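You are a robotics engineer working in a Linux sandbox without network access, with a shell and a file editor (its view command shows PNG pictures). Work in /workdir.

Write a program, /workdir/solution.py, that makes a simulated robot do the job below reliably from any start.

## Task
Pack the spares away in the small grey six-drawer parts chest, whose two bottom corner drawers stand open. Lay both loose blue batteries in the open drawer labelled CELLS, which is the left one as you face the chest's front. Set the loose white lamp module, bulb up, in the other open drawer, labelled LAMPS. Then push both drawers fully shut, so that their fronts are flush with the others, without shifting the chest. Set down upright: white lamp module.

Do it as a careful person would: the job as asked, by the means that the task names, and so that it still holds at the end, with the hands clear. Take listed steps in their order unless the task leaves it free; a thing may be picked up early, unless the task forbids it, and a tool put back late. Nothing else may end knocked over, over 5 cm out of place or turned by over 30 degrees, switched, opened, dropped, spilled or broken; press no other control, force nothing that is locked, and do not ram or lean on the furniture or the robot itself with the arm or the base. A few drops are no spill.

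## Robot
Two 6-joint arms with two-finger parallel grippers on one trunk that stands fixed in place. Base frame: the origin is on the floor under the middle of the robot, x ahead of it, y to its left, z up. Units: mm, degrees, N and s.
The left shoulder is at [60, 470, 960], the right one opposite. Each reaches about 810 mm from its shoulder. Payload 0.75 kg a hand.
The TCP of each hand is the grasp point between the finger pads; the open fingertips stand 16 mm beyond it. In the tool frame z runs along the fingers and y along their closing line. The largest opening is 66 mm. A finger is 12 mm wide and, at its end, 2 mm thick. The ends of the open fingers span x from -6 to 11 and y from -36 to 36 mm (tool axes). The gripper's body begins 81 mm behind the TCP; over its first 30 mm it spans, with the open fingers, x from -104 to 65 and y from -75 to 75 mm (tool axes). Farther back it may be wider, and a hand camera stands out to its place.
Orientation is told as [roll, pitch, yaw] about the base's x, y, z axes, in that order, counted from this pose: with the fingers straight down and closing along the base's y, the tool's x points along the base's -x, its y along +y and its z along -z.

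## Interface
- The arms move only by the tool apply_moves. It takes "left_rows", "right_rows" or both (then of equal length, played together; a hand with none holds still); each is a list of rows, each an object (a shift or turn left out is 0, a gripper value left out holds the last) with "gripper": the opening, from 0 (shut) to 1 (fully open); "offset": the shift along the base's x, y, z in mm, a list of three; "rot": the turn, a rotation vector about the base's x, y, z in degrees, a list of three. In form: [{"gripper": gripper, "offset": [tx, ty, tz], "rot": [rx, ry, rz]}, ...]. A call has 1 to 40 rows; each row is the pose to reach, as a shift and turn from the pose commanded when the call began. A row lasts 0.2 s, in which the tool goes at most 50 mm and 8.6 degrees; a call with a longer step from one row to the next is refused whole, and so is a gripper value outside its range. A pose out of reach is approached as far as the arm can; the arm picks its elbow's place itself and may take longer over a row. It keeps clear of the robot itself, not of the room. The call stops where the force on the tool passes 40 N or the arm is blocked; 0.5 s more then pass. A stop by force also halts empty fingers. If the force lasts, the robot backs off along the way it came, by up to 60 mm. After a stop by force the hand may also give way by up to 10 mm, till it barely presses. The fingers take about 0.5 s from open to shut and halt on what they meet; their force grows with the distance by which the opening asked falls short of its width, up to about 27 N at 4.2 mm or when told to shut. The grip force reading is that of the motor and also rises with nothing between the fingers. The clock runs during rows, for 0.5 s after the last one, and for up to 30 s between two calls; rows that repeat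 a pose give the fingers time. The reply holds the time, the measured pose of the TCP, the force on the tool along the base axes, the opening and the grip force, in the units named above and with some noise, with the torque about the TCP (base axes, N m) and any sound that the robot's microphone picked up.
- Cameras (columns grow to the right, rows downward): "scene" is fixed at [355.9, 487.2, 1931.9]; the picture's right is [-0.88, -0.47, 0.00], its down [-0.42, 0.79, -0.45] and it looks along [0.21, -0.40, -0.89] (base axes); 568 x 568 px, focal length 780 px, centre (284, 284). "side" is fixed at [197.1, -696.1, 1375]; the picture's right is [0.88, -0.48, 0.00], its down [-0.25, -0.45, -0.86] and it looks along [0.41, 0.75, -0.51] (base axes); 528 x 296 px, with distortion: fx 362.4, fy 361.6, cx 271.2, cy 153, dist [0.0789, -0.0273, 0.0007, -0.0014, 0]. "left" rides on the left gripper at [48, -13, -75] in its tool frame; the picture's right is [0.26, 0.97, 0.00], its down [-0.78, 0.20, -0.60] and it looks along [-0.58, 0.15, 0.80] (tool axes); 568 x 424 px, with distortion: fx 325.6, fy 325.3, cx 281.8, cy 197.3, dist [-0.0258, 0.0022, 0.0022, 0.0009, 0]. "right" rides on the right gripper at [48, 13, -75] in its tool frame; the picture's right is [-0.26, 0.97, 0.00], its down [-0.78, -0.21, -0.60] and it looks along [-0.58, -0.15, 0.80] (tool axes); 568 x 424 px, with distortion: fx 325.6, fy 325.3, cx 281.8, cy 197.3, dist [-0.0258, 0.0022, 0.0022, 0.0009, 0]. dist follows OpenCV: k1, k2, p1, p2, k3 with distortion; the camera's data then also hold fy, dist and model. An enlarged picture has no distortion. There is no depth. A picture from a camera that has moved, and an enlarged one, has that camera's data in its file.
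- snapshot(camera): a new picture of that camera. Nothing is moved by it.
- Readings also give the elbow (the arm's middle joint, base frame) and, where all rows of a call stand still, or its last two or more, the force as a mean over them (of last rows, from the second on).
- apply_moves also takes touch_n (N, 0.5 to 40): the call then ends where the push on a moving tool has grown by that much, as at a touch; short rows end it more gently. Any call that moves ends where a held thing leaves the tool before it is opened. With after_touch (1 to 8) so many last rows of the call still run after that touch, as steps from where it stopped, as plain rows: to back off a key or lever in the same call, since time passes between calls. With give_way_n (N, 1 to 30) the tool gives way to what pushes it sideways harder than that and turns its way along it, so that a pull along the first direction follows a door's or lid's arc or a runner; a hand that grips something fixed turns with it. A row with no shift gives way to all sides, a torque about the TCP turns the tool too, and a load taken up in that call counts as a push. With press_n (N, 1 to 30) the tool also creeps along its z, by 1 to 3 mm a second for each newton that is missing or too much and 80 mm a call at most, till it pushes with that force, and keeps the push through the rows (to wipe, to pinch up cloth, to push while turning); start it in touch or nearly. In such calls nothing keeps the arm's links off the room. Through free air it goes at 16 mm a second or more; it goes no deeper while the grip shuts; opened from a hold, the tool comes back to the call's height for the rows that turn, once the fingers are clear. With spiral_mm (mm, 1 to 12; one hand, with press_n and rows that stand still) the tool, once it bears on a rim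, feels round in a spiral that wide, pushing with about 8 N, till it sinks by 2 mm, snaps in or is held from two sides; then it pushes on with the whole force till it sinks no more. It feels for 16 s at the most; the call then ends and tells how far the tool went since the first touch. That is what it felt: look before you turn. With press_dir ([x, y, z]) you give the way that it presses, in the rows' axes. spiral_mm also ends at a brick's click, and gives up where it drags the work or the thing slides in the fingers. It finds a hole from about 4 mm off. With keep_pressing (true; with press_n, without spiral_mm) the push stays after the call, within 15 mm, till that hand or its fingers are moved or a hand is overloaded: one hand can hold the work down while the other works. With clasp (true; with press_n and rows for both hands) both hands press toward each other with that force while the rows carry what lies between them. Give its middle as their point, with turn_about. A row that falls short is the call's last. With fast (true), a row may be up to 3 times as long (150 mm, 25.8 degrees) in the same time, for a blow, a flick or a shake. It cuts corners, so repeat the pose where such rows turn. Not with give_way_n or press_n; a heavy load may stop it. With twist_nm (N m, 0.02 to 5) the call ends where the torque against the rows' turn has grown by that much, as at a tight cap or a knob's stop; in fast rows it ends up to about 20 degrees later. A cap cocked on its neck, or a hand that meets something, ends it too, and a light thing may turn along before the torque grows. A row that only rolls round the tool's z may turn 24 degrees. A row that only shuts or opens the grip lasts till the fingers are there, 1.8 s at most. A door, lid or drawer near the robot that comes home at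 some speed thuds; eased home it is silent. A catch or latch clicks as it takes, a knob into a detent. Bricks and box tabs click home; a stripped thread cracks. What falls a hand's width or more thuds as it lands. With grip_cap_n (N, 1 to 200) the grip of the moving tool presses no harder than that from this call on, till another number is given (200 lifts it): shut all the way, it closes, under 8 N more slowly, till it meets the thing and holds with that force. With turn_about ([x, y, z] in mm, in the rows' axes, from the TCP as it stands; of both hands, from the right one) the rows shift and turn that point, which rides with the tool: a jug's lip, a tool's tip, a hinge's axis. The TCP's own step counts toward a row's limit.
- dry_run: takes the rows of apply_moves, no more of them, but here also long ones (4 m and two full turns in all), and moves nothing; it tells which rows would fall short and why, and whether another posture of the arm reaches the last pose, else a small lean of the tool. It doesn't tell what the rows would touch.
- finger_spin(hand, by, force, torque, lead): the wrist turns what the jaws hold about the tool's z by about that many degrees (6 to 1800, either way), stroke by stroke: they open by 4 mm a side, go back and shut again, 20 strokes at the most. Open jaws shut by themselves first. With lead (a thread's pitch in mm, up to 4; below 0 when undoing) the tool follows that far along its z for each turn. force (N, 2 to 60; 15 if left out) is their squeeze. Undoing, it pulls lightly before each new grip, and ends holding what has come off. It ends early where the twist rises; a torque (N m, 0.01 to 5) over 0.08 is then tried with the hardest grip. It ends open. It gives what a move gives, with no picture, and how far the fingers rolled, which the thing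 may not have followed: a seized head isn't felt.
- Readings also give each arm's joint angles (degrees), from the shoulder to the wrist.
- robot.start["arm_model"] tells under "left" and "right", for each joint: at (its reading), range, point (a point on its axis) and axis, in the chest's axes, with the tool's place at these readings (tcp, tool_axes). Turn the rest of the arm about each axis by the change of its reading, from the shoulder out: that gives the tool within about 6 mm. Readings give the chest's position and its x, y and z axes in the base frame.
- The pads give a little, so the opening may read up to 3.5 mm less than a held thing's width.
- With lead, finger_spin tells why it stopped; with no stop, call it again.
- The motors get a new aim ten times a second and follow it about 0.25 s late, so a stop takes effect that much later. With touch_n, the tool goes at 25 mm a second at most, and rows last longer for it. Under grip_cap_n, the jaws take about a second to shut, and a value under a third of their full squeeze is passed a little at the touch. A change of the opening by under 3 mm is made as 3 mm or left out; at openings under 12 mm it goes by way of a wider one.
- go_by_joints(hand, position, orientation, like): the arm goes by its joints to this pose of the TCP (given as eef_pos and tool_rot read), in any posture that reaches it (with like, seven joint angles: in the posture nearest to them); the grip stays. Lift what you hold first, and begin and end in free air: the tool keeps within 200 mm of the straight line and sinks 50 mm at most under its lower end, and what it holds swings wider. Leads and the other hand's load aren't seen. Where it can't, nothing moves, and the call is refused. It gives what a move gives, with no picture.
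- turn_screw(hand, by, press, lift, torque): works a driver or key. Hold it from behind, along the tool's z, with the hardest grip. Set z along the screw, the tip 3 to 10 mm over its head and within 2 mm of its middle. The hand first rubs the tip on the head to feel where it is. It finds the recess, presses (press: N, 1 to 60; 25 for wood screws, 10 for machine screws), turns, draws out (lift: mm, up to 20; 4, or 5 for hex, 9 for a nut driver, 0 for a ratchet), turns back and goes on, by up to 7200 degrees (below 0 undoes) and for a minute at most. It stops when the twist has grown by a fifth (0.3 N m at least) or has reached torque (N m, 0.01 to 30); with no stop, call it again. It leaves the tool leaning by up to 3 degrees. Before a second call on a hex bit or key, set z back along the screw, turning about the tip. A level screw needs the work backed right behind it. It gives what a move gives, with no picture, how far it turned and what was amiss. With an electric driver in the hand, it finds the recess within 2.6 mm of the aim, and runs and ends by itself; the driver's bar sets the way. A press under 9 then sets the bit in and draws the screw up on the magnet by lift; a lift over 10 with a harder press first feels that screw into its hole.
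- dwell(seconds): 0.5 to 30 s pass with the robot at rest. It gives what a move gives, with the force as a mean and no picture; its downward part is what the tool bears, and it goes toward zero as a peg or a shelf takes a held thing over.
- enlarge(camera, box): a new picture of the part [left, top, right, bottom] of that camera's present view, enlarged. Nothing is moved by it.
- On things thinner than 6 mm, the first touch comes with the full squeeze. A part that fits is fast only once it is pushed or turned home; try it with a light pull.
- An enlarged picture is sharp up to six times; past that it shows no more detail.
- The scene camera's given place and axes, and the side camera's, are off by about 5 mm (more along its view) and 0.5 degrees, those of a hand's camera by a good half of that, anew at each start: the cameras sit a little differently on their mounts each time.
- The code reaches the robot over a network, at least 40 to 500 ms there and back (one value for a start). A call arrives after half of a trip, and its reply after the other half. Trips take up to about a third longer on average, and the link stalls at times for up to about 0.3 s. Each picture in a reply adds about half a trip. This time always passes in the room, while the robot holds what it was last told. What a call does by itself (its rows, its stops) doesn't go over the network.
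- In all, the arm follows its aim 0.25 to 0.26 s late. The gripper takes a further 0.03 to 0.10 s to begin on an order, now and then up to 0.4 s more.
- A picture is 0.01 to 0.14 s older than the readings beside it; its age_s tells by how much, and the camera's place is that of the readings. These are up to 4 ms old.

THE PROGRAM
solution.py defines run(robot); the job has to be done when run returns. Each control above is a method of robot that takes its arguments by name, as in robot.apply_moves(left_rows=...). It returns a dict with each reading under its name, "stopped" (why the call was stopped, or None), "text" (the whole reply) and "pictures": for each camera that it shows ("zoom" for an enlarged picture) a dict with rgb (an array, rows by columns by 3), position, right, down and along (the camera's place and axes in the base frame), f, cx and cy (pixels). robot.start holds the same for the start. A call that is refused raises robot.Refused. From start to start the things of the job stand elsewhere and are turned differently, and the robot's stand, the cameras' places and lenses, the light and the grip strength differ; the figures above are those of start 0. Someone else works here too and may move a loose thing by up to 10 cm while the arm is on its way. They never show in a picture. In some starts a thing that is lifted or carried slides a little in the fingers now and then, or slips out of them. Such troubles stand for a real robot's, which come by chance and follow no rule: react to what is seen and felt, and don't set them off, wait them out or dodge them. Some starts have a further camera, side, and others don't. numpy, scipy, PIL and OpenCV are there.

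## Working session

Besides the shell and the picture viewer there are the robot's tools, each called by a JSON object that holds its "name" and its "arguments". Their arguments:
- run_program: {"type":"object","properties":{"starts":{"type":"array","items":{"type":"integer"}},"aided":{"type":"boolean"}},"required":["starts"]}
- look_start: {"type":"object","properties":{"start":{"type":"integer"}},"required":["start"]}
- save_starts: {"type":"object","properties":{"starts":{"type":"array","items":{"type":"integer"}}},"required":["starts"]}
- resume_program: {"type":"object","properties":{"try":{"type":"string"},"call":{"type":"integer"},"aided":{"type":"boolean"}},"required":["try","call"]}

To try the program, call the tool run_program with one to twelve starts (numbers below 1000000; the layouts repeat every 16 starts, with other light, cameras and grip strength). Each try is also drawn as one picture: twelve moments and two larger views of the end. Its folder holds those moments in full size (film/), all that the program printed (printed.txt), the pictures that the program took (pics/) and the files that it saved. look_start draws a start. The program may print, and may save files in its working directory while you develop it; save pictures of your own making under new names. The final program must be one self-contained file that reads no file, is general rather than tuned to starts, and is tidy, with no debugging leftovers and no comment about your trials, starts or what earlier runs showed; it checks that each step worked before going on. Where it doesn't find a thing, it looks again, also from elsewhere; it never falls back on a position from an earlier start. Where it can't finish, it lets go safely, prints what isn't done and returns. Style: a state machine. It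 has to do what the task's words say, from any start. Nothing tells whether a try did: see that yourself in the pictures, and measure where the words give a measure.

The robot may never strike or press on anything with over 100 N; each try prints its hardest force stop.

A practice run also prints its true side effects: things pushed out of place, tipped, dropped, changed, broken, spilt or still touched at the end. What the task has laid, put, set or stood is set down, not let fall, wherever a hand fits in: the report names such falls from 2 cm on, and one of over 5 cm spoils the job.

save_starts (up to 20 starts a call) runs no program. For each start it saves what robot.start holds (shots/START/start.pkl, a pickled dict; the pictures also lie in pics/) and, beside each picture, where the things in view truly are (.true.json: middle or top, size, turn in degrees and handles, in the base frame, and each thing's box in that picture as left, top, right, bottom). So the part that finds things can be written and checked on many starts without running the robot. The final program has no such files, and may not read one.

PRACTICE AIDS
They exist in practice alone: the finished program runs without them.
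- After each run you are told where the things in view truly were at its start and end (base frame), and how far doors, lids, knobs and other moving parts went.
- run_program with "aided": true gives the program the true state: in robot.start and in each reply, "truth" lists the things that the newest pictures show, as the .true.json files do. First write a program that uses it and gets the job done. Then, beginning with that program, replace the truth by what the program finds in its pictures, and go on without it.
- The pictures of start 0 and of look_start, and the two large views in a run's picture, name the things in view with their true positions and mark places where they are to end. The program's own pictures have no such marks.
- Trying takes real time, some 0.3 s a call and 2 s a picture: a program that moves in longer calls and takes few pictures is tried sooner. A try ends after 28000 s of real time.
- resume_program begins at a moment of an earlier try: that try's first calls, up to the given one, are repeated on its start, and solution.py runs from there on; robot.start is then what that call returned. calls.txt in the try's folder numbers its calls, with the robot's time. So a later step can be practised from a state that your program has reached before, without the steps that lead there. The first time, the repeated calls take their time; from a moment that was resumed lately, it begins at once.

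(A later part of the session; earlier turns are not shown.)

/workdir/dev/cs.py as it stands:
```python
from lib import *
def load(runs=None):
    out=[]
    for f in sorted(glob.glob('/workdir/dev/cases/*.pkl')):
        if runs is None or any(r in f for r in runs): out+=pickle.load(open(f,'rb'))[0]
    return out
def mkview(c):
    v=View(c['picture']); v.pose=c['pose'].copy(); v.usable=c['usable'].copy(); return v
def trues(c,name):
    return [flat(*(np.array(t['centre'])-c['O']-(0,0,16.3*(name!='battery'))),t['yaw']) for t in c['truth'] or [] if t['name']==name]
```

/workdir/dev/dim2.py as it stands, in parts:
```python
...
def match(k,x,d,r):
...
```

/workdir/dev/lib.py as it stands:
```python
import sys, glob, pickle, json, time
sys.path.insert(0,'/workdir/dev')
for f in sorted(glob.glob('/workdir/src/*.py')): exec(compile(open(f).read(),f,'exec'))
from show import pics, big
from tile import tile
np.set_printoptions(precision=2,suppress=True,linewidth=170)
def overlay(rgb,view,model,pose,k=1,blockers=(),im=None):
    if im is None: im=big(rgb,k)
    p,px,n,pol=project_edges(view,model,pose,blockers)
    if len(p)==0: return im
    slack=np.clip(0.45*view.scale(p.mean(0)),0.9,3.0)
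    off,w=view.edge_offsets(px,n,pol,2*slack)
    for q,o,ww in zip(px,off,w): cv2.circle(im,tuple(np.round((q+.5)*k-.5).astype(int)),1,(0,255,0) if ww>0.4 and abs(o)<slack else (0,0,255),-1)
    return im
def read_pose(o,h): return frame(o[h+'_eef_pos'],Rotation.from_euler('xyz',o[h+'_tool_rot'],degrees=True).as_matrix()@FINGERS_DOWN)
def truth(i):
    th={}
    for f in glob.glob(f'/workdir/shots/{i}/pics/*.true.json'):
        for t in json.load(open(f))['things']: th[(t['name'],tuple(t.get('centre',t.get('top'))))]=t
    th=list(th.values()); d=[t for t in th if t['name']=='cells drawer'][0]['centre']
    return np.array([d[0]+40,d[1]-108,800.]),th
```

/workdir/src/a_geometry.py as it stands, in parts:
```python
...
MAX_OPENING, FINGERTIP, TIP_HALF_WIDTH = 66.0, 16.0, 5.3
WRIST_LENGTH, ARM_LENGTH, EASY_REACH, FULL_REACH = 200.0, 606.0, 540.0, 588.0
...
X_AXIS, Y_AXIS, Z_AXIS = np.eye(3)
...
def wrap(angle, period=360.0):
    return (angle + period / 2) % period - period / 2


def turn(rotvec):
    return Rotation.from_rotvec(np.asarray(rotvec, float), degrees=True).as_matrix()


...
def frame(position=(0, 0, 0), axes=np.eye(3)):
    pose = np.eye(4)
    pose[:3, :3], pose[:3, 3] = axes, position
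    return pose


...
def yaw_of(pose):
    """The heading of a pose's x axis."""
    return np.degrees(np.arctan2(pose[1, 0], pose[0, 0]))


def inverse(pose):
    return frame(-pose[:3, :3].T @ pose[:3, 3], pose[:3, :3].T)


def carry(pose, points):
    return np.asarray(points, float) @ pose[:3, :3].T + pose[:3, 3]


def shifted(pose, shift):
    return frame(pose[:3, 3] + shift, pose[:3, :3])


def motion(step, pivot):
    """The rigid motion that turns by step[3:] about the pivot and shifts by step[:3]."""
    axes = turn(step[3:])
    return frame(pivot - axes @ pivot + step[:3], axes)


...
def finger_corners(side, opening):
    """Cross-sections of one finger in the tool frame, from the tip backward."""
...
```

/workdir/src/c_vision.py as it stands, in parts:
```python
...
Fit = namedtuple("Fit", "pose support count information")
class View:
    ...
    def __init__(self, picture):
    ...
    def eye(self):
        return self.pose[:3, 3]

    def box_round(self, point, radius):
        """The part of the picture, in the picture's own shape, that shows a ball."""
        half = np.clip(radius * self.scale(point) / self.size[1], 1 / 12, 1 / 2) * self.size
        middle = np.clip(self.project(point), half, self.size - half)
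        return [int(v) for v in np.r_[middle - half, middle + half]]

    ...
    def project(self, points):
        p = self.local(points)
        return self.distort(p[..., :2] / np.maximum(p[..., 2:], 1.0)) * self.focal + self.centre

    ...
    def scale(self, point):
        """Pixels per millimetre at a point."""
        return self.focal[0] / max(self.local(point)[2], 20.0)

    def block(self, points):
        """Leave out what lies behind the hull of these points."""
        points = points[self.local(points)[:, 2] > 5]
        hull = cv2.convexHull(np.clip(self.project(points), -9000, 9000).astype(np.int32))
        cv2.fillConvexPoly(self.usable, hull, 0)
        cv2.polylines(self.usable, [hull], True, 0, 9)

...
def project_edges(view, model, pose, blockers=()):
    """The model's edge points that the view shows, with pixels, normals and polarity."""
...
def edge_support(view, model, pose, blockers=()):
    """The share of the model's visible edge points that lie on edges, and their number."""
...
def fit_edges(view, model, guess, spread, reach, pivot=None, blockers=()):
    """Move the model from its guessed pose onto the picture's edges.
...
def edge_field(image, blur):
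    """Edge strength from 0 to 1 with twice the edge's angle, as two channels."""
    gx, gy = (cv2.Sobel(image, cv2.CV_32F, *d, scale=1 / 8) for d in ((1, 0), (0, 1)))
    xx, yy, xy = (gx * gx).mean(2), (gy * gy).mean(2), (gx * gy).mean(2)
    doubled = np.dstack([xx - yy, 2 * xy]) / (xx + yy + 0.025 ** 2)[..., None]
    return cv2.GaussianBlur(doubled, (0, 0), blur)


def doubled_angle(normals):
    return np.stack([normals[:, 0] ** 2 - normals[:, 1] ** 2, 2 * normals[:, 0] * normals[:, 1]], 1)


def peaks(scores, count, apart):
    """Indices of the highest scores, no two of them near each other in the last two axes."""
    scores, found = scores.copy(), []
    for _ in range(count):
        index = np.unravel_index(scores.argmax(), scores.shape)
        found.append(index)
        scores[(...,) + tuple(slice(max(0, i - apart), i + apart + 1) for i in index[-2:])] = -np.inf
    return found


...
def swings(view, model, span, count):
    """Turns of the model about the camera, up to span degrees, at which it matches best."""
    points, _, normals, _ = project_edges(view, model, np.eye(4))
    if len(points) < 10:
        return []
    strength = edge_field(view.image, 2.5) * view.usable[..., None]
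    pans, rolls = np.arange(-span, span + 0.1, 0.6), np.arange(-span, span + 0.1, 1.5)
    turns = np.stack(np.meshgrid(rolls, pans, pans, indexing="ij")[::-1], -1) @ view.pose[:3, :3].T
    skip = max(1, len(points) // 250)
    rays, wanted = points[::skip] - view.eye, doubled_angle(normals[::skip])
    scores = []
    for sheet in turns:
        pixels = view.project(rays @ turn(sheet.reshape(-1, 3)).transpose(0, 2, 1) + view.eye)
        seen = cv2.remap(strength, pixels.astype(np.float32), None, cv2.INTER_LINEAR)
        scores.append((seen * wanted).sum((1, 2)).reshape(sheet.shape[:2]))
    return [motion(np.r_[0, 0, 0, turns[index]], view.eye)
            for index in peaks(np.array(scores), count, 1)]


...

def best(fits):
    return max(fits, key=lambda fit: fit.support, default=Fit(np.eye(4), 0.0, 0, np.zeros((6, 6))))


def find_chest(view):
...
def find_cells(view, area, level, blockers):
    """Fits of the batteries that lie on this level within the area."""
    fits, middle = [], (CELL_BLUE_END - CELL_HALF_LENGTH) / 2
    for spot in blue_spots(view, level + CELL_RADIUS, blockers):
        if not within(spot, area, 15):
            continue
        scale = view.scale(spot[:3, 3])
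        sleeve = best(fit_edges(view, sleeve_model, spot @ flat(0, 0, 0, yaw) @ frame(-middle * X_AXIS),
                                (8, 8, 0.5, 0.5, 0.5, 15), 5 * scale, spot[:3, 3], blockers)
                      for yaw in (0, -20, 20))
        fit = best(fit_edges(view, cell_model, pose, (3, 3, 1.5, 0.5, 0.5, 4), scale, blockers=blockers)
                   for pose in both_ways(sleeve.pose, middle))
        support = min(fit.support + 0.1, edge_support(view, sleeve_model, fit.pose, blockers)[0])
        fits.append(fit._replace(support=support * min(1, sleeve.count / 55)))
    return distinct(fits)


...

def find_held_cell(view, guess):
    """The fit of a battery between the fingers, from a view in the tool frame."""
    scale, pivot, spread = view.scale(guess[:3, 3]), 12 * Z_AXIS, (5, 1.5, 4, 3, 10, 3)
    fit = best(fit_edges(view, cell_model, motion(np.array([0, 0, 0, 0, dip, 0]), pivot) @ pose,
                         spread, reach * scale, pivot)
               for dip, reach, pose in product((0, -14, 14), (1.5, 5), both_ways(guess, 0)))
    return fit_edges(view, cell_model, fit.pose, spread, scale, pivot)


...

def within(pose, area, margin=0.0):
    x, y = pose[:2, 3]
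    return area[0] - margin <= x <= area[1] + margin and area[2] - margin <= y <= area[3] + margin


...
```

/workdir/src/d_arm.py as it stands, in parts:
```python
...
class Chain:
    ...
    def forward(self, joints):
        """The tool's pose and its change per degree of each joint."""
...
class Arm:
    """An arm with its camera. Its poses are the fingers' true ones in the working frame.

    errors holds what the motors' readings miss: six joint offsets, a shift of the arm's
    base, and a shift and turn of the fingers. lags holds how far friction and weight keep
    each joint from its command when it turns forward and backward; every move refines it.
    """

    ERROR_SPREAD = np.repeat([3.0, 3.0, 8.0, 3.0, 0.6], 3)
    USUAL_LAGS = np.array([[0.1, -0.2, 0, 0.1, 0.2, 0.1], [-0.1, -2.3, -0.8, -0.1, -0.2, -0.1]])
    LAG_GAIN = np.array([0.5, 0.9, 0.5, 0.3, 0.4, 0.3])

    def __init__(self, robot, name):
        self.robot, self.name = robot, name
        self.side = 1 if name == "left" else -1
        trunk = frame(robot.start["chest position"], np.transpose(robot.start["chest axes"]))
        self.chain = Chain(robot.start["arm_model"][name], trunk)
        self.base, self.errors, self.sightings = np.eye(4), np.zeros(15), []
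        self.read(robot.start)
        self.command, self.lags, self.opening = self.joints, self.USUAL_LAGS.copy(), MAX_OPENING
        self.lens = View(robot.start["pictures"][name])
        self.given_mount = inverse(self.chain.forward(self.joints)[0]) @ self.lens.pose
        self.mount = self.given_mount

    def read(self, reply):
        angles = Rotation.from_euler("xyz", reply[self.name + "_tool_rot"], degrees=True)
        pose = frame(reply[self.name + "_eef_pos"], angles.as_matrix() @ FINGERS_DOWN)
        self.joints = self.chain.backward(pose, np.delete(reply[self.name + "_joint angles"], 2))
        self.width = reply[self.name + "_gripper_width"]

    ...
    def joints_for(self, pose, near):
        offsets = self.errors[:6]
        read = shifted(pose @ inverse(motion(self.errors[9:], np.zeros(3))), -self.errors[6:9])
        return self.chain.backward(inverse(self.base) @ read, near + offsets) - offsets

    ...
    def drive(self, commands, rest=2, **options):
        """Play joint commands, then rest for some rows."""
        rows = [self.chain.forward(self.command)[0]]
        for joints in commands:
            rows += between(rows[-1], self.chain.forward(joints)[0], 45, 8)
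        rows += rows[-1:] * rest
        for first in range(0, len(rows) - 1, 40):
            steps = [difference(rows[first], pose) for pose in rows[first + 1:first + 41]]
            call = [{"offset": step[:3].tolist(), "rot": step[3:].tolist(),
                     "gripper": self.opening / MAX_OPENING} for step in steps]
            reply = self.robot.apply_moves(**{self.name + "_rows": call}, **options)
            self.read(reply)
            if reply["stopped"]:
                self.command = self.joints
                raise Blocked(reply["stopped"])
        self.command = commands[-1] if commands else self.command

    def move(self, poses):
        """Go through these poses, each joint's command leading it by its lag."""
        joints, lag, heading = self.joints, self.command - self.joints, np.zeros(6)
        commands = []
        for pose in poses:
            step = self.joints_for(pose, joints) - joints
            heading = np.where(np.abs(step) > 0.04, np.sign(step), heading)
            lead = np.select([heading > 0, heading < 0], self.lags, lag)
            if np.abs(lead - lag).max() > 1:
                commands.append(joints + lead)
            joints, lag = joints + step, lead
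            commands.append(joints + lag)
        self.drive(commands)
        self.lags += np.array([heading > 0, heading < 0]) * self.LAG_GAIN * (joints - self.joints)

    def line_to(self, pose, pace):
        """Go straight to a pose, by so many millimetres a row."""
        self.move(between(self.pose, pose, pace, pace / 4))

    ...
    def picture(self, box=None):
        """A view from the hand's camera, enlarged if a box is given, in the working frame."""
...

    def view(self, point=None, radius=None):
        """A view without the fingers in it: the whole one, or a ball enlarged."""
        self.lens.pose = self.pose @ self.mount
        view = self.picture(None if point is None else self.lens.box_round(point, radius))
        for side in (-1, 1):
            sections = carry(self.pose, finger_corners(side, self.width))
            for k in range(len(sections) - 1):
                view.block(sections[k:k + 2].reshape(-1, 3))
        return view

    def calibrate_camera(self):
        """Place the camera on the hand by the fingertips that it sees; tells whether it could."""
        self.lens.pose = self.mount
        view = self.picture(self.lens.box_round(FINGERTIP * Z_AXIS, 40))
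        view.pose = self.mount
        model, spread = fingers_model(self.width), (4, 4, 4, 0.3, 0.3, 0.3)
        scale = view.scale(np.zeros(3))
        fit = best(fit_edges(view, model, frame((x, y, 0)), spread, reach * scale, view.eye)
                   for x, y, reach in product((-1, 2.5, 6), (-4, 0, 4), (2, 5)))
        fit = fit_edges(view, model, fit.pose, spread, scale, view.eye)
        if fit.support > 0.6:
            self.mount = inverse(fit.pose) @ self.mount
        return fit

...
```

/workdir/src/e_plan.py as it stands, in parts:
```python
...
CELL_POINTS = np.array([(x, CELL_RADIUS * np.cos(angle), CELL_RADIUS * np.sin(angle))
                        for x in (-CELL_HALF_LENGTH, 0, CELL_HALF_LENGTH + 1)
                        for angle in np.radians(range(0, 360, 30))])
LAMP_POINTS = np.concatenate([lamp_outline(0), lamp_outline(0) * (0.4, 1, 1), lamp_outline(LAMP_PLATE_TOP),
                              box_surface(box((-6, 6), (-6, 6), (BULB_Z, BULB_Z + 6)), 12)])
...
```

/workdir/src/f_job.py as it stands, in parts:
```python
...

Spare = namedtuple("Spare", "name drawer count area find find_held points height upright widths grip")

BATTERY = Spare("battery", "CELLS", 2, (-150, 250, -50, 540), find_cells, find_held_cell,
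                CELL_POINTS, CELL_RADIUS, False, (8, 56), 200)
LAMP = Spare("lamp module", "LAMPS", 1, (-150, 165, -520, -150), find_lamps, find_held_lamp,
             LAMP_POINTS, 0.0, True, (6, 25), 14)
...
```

View /workdir/dev/v.png

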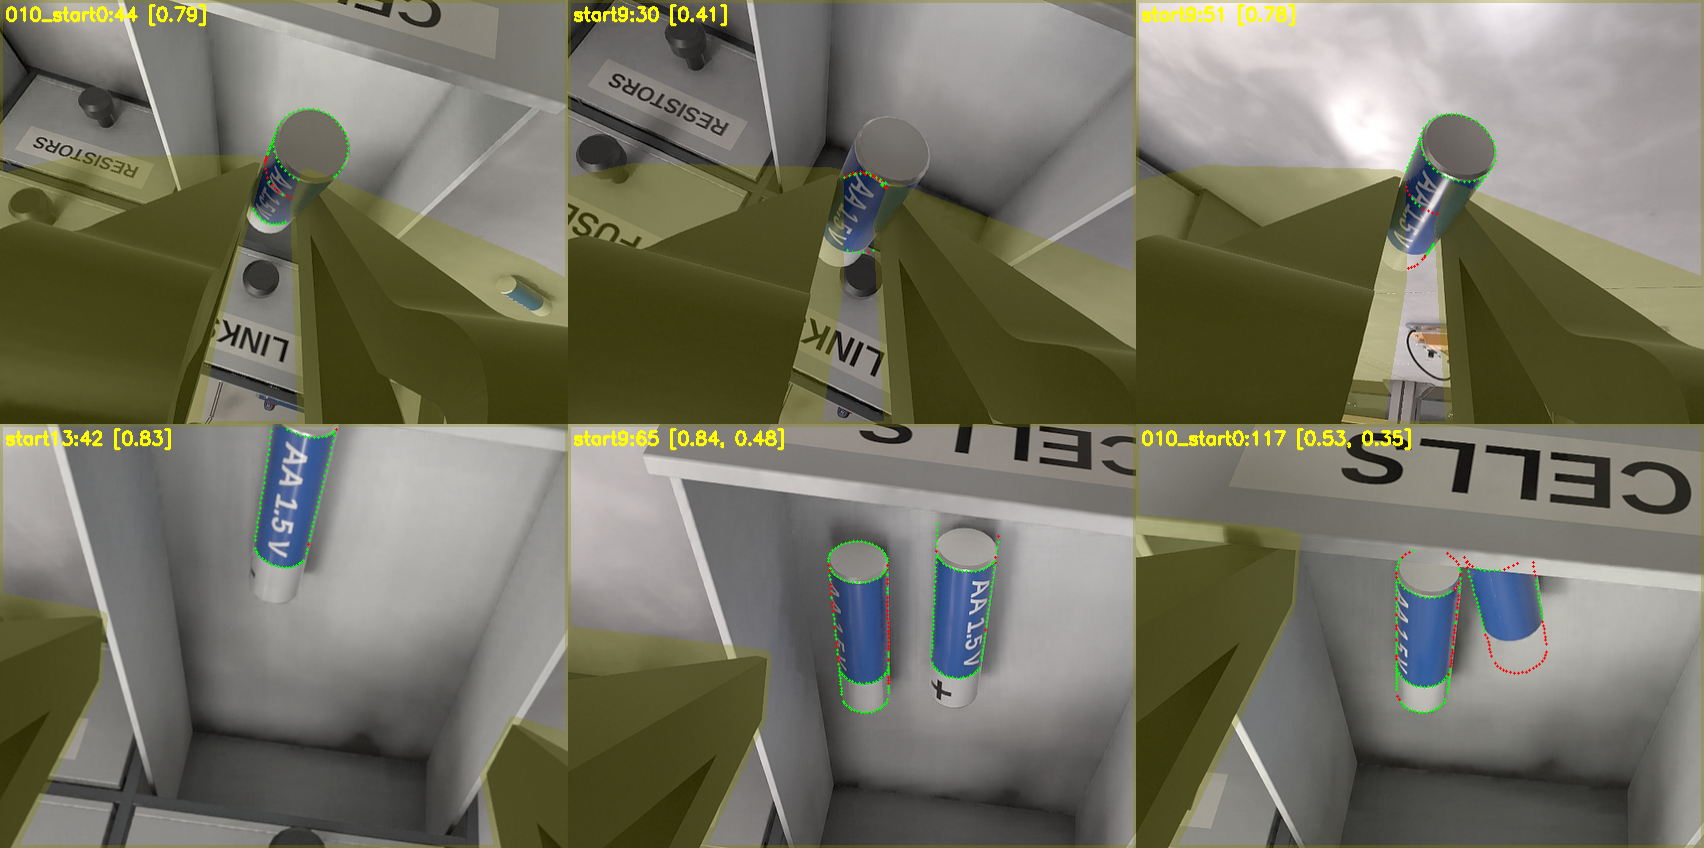

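```bash
cd /workdir; for r in 009_start1 010_start{0,2,4,9,10,13}; do echo $r $(awk '/PUSH/{f=1} f' runs/$r/trace.txt | grep -E 'PUSH|drawer' | sed 's/\[[0-9]* [0-9]*s\]//' | tr -d '\n'); done
python3 - <<'E'
p='src/d_arm.py'; s=open(p).read()
a=s.index('    errors holds what'); b=s.index('    def __init__(self, robot, name):')
s=s[:a]+'''    errors holds what the motors' readings miss: six joint offsets, a shift of the arm's
    base, and a shift and turn of the fingers. LAGS holds how far friction and weight keep
    each joint from its command when it turns forward and backward, with the wrist 500 mm
    out; the shoulder's lags grow with that distance.
    """

    ERROR_SPREAD = np.repeat([3.0, 3.0, 8.0, 3.0, 0.6], 3)
    LAGS = np.array([[0.16, -0.33, 0.03, 0.06, 0.18, 0.18], [-0.18, -2.76, -0.84, -0.25, -0.26, -0.17]])
    SHOULDER_LAG_PER_MM = np.array([-0.001, -0.0058])

'''+s[b:]
s=s.replace("self.command, self.lags, self.opening = self.joints, self.USUAL_LAGS.copy(), MAX_OPENING","self.command, self.turning, self.opening = self.joints, np.zeros(6), MAX_OPENING")
s=s.replace("""                self.command = self.joints
                raise Blocked""","""                self.command, self.turning = self.joints, np.zeros(6)
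                raise Blocked""")
s=s.replace("""        self.command = self.joints
        self.read(self.robot.go_by_joints""","""        self.command, self.turning = self.joints, np.zeros(6)
        self.read(self.robot.go_by_joints""")
a=s.index('    def move(self, poses):'); b=s.index('    def line_to(')
s=s[:a]+'''    def usual_lag(self, joints, turning):
        wrist = carry(self.chain.forward(joints)[0], -WRIST_LENGTH * Z_AXIS) - self.chain.shoulder
        lags = self.LAGS.copy()
        lags[:, 1] += self.SHOULDER_LAG_PER_MM * (np.hypot(*wrist[:2]) - 500)
        return np.where(turning > 0, *lags)

    def move(self, poses):
        """Go through these poses, each joint's command leading it by its lag."""
        joints, lag, commands = self.joints, self.command - self.joints, []
        ripple = np.clip(lag - self.usual_lag(joints, self.turning), -0.6, 0.6)
        for pose in poses:
            step = self.joints_for(pose, joints) - joints
            moving = np.abs(step) > 0.04
            turning = np.where(moving, np.sign(step), self.turning)
            ripple *= (turning == self.turning) * np.exp(-np.abs(step) / 2)
            lead = np.where(moving, self.usual_lag(joints + step, turning) + ripple, lag)
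            if np.abs(lead - lag).max() > 1:
                commands.append(joints + lead)
            joints, lag, self.turning = joints + step, lead, turning
            commands.append(joints + lag)
        self.drive(commands)

'''+s[b:]
a=s.index('    def view(self, point=None'); b=s.index('    def calibrate_camera(')
s=s[:a]+'''    def view(self, point=None, radius=None):
        """A view without the fingers in it: the whole one, or a ball enlarged."""
        self.lens.pose = self.pose @ self.mount
        view = self.picture(None if point is None else self.lens.box_round(point, radius))
        for side in (-1, 1):
            sections = carry(self.pose, finger_corners(side, self.width))
            for k in range(len(sections) - 1):
                view.block(sections[k:k + 2].reshape(-1, 3))
        return view

    def close_up(self, point, radius):
        """An enlarged view of a ball near the fingers; the point and the view are in the tool frame."""
        self.lens.pose = self.mount
        view = self.picture(self.lens.box_round(point, radius))
        view.pose = self.mount
        return view

'''+s[b:]
s=s.replace("""        self.lens.pose = self.mount
        view = self.picture(self.lens.box_round(FINGERTIP * Z_AXIS, 40))
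        view.pose = self.mount
        model, spread""","""        view = self.close_up(FINGERTIP * Z_AXIS, 40)
        model, spread""")
open(p,'w').write(s)

p='src/c_vision.py'; s=open(p).read()
s=s.replace("""def best(fits):
    return max(fits, key=lambda fit: fit.support, default=Fit(np.eye(4), 0.0, 0, np.zeros((6, 6))))
""","""def best(fits):
    \"\"\"The fit with the most evidence for it, less half of that against it.\"\"\"
    return max(fits, key=lambda fit: (fit.support - 1 / 3) * fit.count)
""")
s=s.replace("""        support = min(fit.support + 0.1, edge_support(view, sleeve_model, fit.pose, blockers)[0])
        fits.append(fit._replace(support=support * min(1, sleeve.count / 55)))
""","""        fits.append(fit._replace(support=max(fit.support, sleeve.support) * min(1, sleeve.count / 55)))
""")
s=s.replace("""    scale, pivot, spread = view.scale(guess[:3, 3]), 12 * Z_AXIS, (5, 1.5, 4, 3, 10, 3)
""","""    scale, pivot, spread = view.scale(guess[:3, 3]), 12 * Z_AXIS, (4, 1.5, 3, 3, 10, 3)
""")
open(p,'w').write(s)
E
cat > dev/t_held.py <<'E'
from cs import *
rng=np.random.default_rng(0)
def err(p,T):
    t=min(T,key=lambda t:np.linalg.norm(t[:3,3]-p[:3,3])); d=p[:3,3]-t[:3,3]
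    return np.r_[d@t[:3,0],d@t[:3,1],d[2],wrap(yaw_of(p)-yaw_of(t),180),np.degrees(np.arcsin(p[2,0]))],t
for kind,name,f in (('held BATTERY','battery',find_held_cell),('held LAMP','lamp module',find_held_lamp)):
  out=[]
  for fn in sorted(glob.glob('/workdir/dev/cases/*.pkl')):
    for c in pickle.load(open(fn,'rb'))[0]:
        T=trues(c,name)
        if c['kind']!=kind or not T: continue
        v=mkview(c); v.usable[3:-3,3:-3]=1
        t=err(c['arm']@c['out'][0][0],T)[1]; g=inverse(c['arm'])@t
        ref=f(v,g); e=err(c['arm']@ref.pose,T)[0]; bad=0
        for k in range(4):
            step=rng.normal(size=6)*(2.5,0.5,2,1,9,1); o=f(v,motion(step,12*Z_AXIS)@ref.pose)
            P=CELL_POINTS if name=='battery' else LAMP_POINTS
            d=np.linalg.norm(carry(o.pose,P)[:,None]-carry(ref.pose,P),axis=2).min(1).max()
            if d>3: bad+=1; print('      off %.1f s%.2f'%(d,o.support),step.round(0))
        out.append((ref.support,*e[:4]))
        if bad or np.abs(e[:3]).max()>3 or ref.support<0.7: print(c['run'][4:],c['call'],'s%.2f n%d'%(ref.support,ref.count),e.round(1),bad)
  out=np.array(out); print(kind,len(out),'mean',out.mean(0),'sd',out.std(0))
E
cd dev; export OMP_NUM_THREADS=1; python3 t_held.py > h.txt & python3 t_cell.py table > t.txt; wait; cat h.txt t.txt
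```

```text
009_start1 PUSH LAMPS drawer -0.1 [-0.0] PUSH CELLS drawer 0.0 [-0.0]
010_start0 PUSH LAMPS drawer -0.2 [0.2] PUSH CELLS drawer 0.2 [0.4]
010_start2 PUSH LAMPS drawer 0.0 [-0.0] PUSH CELLS drawer 0.3 [0.7]
010_start4 PUSH LAMPS drawer 1.5 [1.8] PUSH LAMPS drawer -0.1 [-0.0] PUSH CELLS drawer 0.4 [-0.0]
010_start9 PUSH LAMPS drawer 0.2 [-0.0] PUSH CELLS drawer -0.0 [0.1]
010_start10 PUSH LAMPS drawer 0.5 [0.3] PUSH CELLS drawer 0.6 [-0.0]
010_start13 PUSH LAMPS drawer 0.9 [-0.0] PUSH LAMPS drawer 0.5 [-0.0] PUSH CELLS drawer -0.2 [0.0]
      off 3.7 s0.59 [4. 0. 2. 0. 8. 0.]
start0 40 s0.75 n141 [ -1.1   0.3   0.8   0.4 -10.2] 1
      off 3.9 s0.64 [ 7.  1. -2. -1. -9. -0.]
start0 48 s0.77 n141 [-1.1  0.2  1.3  0.2 -0.6] 1
      off 10.9 s0.58 [-4.  1.  2. -0. 19. -0.]
      off 10.9 s0.58 [-3. -0.  2. -1. 18. -1.]
start0 96 s0.75 n143 [-0.6 -0.4  0.7  0.4 -3.3] 2
      off 8.9 s0.37 [  0.   1.  -1.  -0. -35.   0.]
start0 107 s0.72 n143 [-0.5  0.2  0.7  0.3  0.9] 1
start10 29 s0.65 n143 [-2.9 -0.4  0.   0.1  0.8] 0
start13 31 s0.70 n146 [ 2.  -0.8  1.3  0.5 -2. ] 0
start13 57 s0.70 n146 [-1.7  0.2  2.2  1.1 -2.4] 0
      off 9.5 s0.53 [ 4.  0.  2. -0. -5.  0.]
start2 27 s0.77 n143 [-0.9 -1.6  1.7  0.1 -1.8] 1
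start4 27 s0.63 n143 [-3.  -0.7  0.5  0.7  1. ] 0
start4 30 s0.62 n143 [-1.2 -0.3  0.9 -0.1  3.9] 0
start9 27 s0.62 n143 [-1.8  2.5  1.5  0.1 -1.6] 0
start9 30 s0.67 n143 [ 1.7  1.1 -2.9  1.4  0.4] 0
      off 6.6 s0.70 [ 1. -0.  2.  0. 11. -1.]
      off 6.6 s0.70 [-1. -0. -1. -1. -1. -0.]
      off 6.6 s0.70 [-0. -0.  0.  1. -8.  0.]
      off 6.6 s0.71 [-0.  0. -0. -0. -9.  0.]
start9 51 s0.65 n143 [-2.  -0.2  0.7  0.3 -0.9] 4
start9 54 s0.66 n143 [-1.3  0.5  1.3  0.7  5. ] 0
held BATTERY 36 mean [ 0.73 -0.91 -0.02  0.78  0.33] sd [0.06 0.98 0.77 0.86 0.42]
      off 3.2 s0.78 [-1. -0. -0. -2. -4. -0.]
start1 97 s0.83 n122 [ 1.3  0.3  1.1 -0.7  4.2] 1
      off 5.1 s0.53 [-5. -0.  3. -1.  7. -0.]
      off 5.0 s0.82 [-0.  0. -1.  1.  7. -2.]
start1 100 s0.83 n122 [-0.2  0.1  0.4 -0.8  0.8] 2
      off 10.2 s0.49 [ -7.  -0.  -1.  -0. -14.  -0.]
start0 146 s0.83 n125 [-0.4  0.   0.  -0.6  0.1] 1
      off 10.6 s0.36 [ -6.  -0.   2.  -0. -14.   0.]
      off 14.8 s0.42 [-5. -0. -0. -1. -1.  0.]
      off 6.5 s0.47 [  2.   1.   1.  -1. -24.  -0.]
start10 117 s0.72 n132 [-0.6  0.8  0.6 -0.   2.2] 3
      off 8.7 s0.62 [-1. -0. -0. -0. -0. -1.]
      off 3.9 s0.62 [-3. -0.  2.  0.  5.  1.]
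      off 5.5 s0.66 [-3.  0. -2. -0.  4.  2.]
      off 3.7 s0.67 [-2. -0.  2. -1.  3. -0.]
start10 121 s0.67 n134 [ 0.7  1.   0.6 -0.7  0.9] 4
      off 7.9 s0.65 [-2.  0.  1. -1.  3.  0.]
      off 4.7 s0.65 [-3.  1.  2. -1. -5.  1.]
      off 18.3 s0.59 [-1. -1.  2.  0. 17.  0.]
start10 124 s0.71 n134 [1.  0.2 0.4 0.6 0.7] 3
      off 23.1 s0.47 [-6.  0. -3. -2. 12. -1.]
start13 104 s0.65 n168 [-1.6  0.2  0.1 -0.2  1.7] 1
      off 18.1 s0.47 [ 1.  0.  6.  2. -7.  1.]
      off 10.7 s0.57 [2. 0. 0. 0. 8. 0.]
start13 107 s0.73 n167 [-0.2  0.6  0.7 -0.4  0.1] 2
      off 5.8 s0.74 [1. 1. 1. 1. 9. 2.]
      off 4.7 s0.76 [ 3.  0.  0. -1.  3. -1.]
      off 5.2 s0.75 [ 0.  1.  1.  0. -4.  0.]
start2 94 s0.73 n131 [-1.  -0.6  0.9  0.1 -1.4] 3
      off 5.3 s0.72 [-1. -0. -3.  1.  9. -0.]
start2 97 s0.75 n133 [ 0.2 -0.6 -0.1 -0.6  0.2] 1
      off 9.2 s0.55 [-3. -0.  1. -0. -5. -3.]
start4 82 s0.74 n110 [ 1.5  1.  -0.1  0.3  6.7] 1
      off 10.7 s0.53 [ 4. -0.  3. -1. -7. -2.]
start4 85 s0.77 n110 [ 0.3  0.3 -0.  -0.7 -1.9] 1
      off 3.5 s0.75 [ -3.   0.   3.  -0. -11.  -2.]
      off 4.0 s0.75 [-2.  1. -0. -1. -5. -0.]
start9 90 s0.76 n122 [ 2.1  0.3 -0.1 -0.   5.1] 2
held LAMP 16 mean [ 0.75  0.39  0.31  0.39 -0.22] sd [0.05 1.06 0.52 0.48 0.53]
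/009_start1.pkl 8 old rms [2.08 0.21 1.61] new [0.83 0.19 0.35] support 0.68
   start0 116 check_drawer left False old [ 9.3 -0.6 -6.8 -0.5  1.8] new 0.57 [ 2.4  0.1 -2.1 -0.8 -0.4]
   start0 116 check_drawer left False old [-18.9   1.3  -5.3  -0.5   0.4] new 0.35 [-15.5   0.3  -1.7  -1.7   0. ]
   start0 117 check_drawer left True old [11.7 -0.9 -8.4 -0.6  2.5] new 0.59 [ 0.4  0.4 -0.5 -0.5 -0.9]
   start0 117 check_drawer left True old [-14.8   0.1  -1.3   0.1   0.1] new 0.35 [-14.3  -0.1  -0.9  -0.1   0. ]
   start0 118 check_drawer left True old [11.5 -0.9 -8.3 -0.5  2.5] new 0.58 [ 0.7  0.4 -0.8 -0.5 -0.8]
   start0 118 check_drawer left True old [-15.4   0.2  -1.9   0.3  -0. ] new 0.36 [-14.4  -0.1  -1.    0.1   0. ]
/010_start0.pkl 17 old rms [7.69 1.7  3.88] new [4.97 0.98 0.78] support 0.35
   start10 22 grip left True old [ 1.9 -5.6 -1.7 -0.6 -0.4] new 0.77 [ 1.3 -4.6 -1.1 -1.6 -0.6]
010_start10.pkl 4 old rms [3.5  2.84 2.45] new [1.89 2.32 0.66] support 0.77
010_start13.pkl 7 old rms [5.   0.52 3.54] new [2.16 0.48 1.67] support 0.72
   start2 38 check_drawer left True old [ 5.4  0.1 -6.   0.1  1.4] new 0.62 [ 1.   0.1 -1.3  0.3 -1. ]
/010_start2.pkl 3 old rms [3.84 0.49 4.21] new [1.07 0.74 0.95] support 0.62
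   start4 59 check_drawer left False old [-7.6 -0.1 -8.5 -0.1 -1.4] new 0.62 [-0.8  0.3 -1.7 -0.1  0.8]
/010_start4.pkl 7 old rms [4.07 0.99 3.33] new [1.72 0.73 0.66] support 0.68
   start9 63 check_drawer left False old [ -7.3  -2.1  -4.9 177.7  -0.9] new 0.55 [ 1.1 -0.6 -0.7 -0.8 -0.5]
/010_start9.pkl 11 old rms [5.2  1.58 2.88] new [1.19 1.27 0.49] support 0.65
```

```bash
cd /workdir; python3 - <<'E'
p='src/a_geometry.py'; s=open(p).read()
s=s.rstrip('\n')+'''


def finger_boxes(opening):
    """The ends of both fingers as stacks of boxes in the tool frame."""
    boxes = []
    for side in (-1, 1):
        tip, root = finger_corners(side, opening)[:2]
        for share in np.arange(0.5, 5) / 5:
            section = tip + share * (root - tip)
            boxes.append(np.array([section.min(0) - 5 * Z_AXIS, section.max(0) + 5 * Z_AXIS]))
    return boxes


'''
open(p,'w').write(s)
p='src/c_vision.py'; s=open(p).read()
a=s.index('def find_held_cell('); b=s.index('def within(')
s=s[:a]+'''def find_held(view, model, guess, opening):
    """The fit of a thing that may have slid or swung between the fingers, in the tool frame."""
    scale, fingers, pivot = view.scale(guess[:3, 3]), finger_boxes(opening), 12 * Z_AXIS
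    strength = edge_field(view.image, 0.7 * scale)
    dips, slides = np.arange(-36, 37, 3.0), np.arange(-10, 10.1, 1.25)
    shifts = slides[:, None, None] * X_AXIS + slides[:, None] * Z_AXIS
    swung = [motion(np.array([0, 0, 0, 0, dip, 0]), pivot) @ guess for dip in dips]
    scores = []
    for pose in swung:
        points, _, normals, _ = project_edges(view, model, pose, fingers)
        scores.append(match(view, strength, points + shifts.reshape(-1, 1, 3), normals))
    scores = np.reshape(scores, (len(dips), len(slides), len(slides)))
    guesses = [guess] + [shifted(swung[k], shifts[i, j]) for k, i, j in peaks(scores, 6, 1)]
    spread = (3, 1.5, 3, 3, 6, 4)
    fit = best(fit_edges(view, model, pose, spread, reach * scale, pivot, fingers)
               for pose in guesses for reach in (1, 3))
    return fit_edges(view, model, fit.pose, spread, scale, pivot, fingers)


'''+s[b:]
s=s.replace('''def peaks(scores''','''def match(view, strength, clouds, normals):
    """How well each cloud of edge points, with these normals, lies on the view's edge field."""
    if not len(normals):
        return np.zeros(len(clouds))
    seen = cv2.remap(strength, view.project(clouds).astype(np.float32), None, cv2.INTER_LINEAR)
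    return (seen * doubled_angle(normals)).sum((1, 2))


def peaks(scores''')
a=s.index('    rays, wanted = points[::skip]'); b=s.index('    return [motion(np.r_[0, 0, 0, turns[index]]')
s=s[:a]+'''    rays, scores = points[::skip] - view.eye, []
    for sheet in turns:
        clouds = rays @ turn(sheet.reshape(-1, 3)).transpose(0, 2, 1) + view.eye
        scores.append(match(view, strength, clouds, normals[::skip]).reshape(sheet.shape[:2]))
'''+s[b:]
open(p,'w').write(s)
p='src/f_job.py'; s=open(p).read()
s=s.replace("find_cells, find_held_cell","find_cells, cell_model").replace("find_lamps, find_held_lamp","find_lamps, lamp_model").replace("find find_held points","find model points")
open(p,'w').write(s)
p='dev/t_held.py'; s=open(p).read()
s=s.replace("find_held_cell","lambda v,g:find_held(v,cell_model,g,c['width'])").replace("find_held_lamp","lambda v,g:find_held(v,lamp_model,g,c['width'])")
open(p,'w').write(s)
E
cd dev; time python3 t_held.py
```

```text
      off 3.6 s0.64 [ 3.  0.  1. -4.  2. -0.]
start0 49 s0.80 n124 [-0.8  0.2  1.2  0.2 -0.6] 1
start4 30 s0.68 n121 [-1.2 -0.3  1.  -0.2  3.9] 0
held BATTERY 36 mean [ 0.79 -0.99 -0.03  0.91  0.28] sd [0.04 0.87 0.73 0.56 0.35]
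      off 4.4 s0.90 [  2.   1.   1.  -1. -24.  -0.]
start10 117 s0.93 n91 [-0.8  1.   0.7 -0.5  1.7] 1
      off 3.4 s0.88 [-3. -0.  2.  0.  5.  1.]
start10 121 s0.87 n94 [2.5 1.2 1.  0.9 3.9] 1
      off 24.1 s0.67 [-6.  0. -3. -2. 12. -1.]
start13 104 s0.83 n101 [-1.5  0.1  0.1 -0.3  2.1] 1
      off 3.3 s0.88 [ -3.   0.   3.  -0. -11.  -2.]
start9 90 s0.87 n90 [ 1.9  0.5  0.1 -0.3  4.3] 1
held LAMP 16 mean [ 0.89  0.28  0.33  0.37 -0.17] sd [0.02 1.21 0.57 0.48 0.46]
real	1m16.656s
user	1m16.220s
sys	0m0.389s
```

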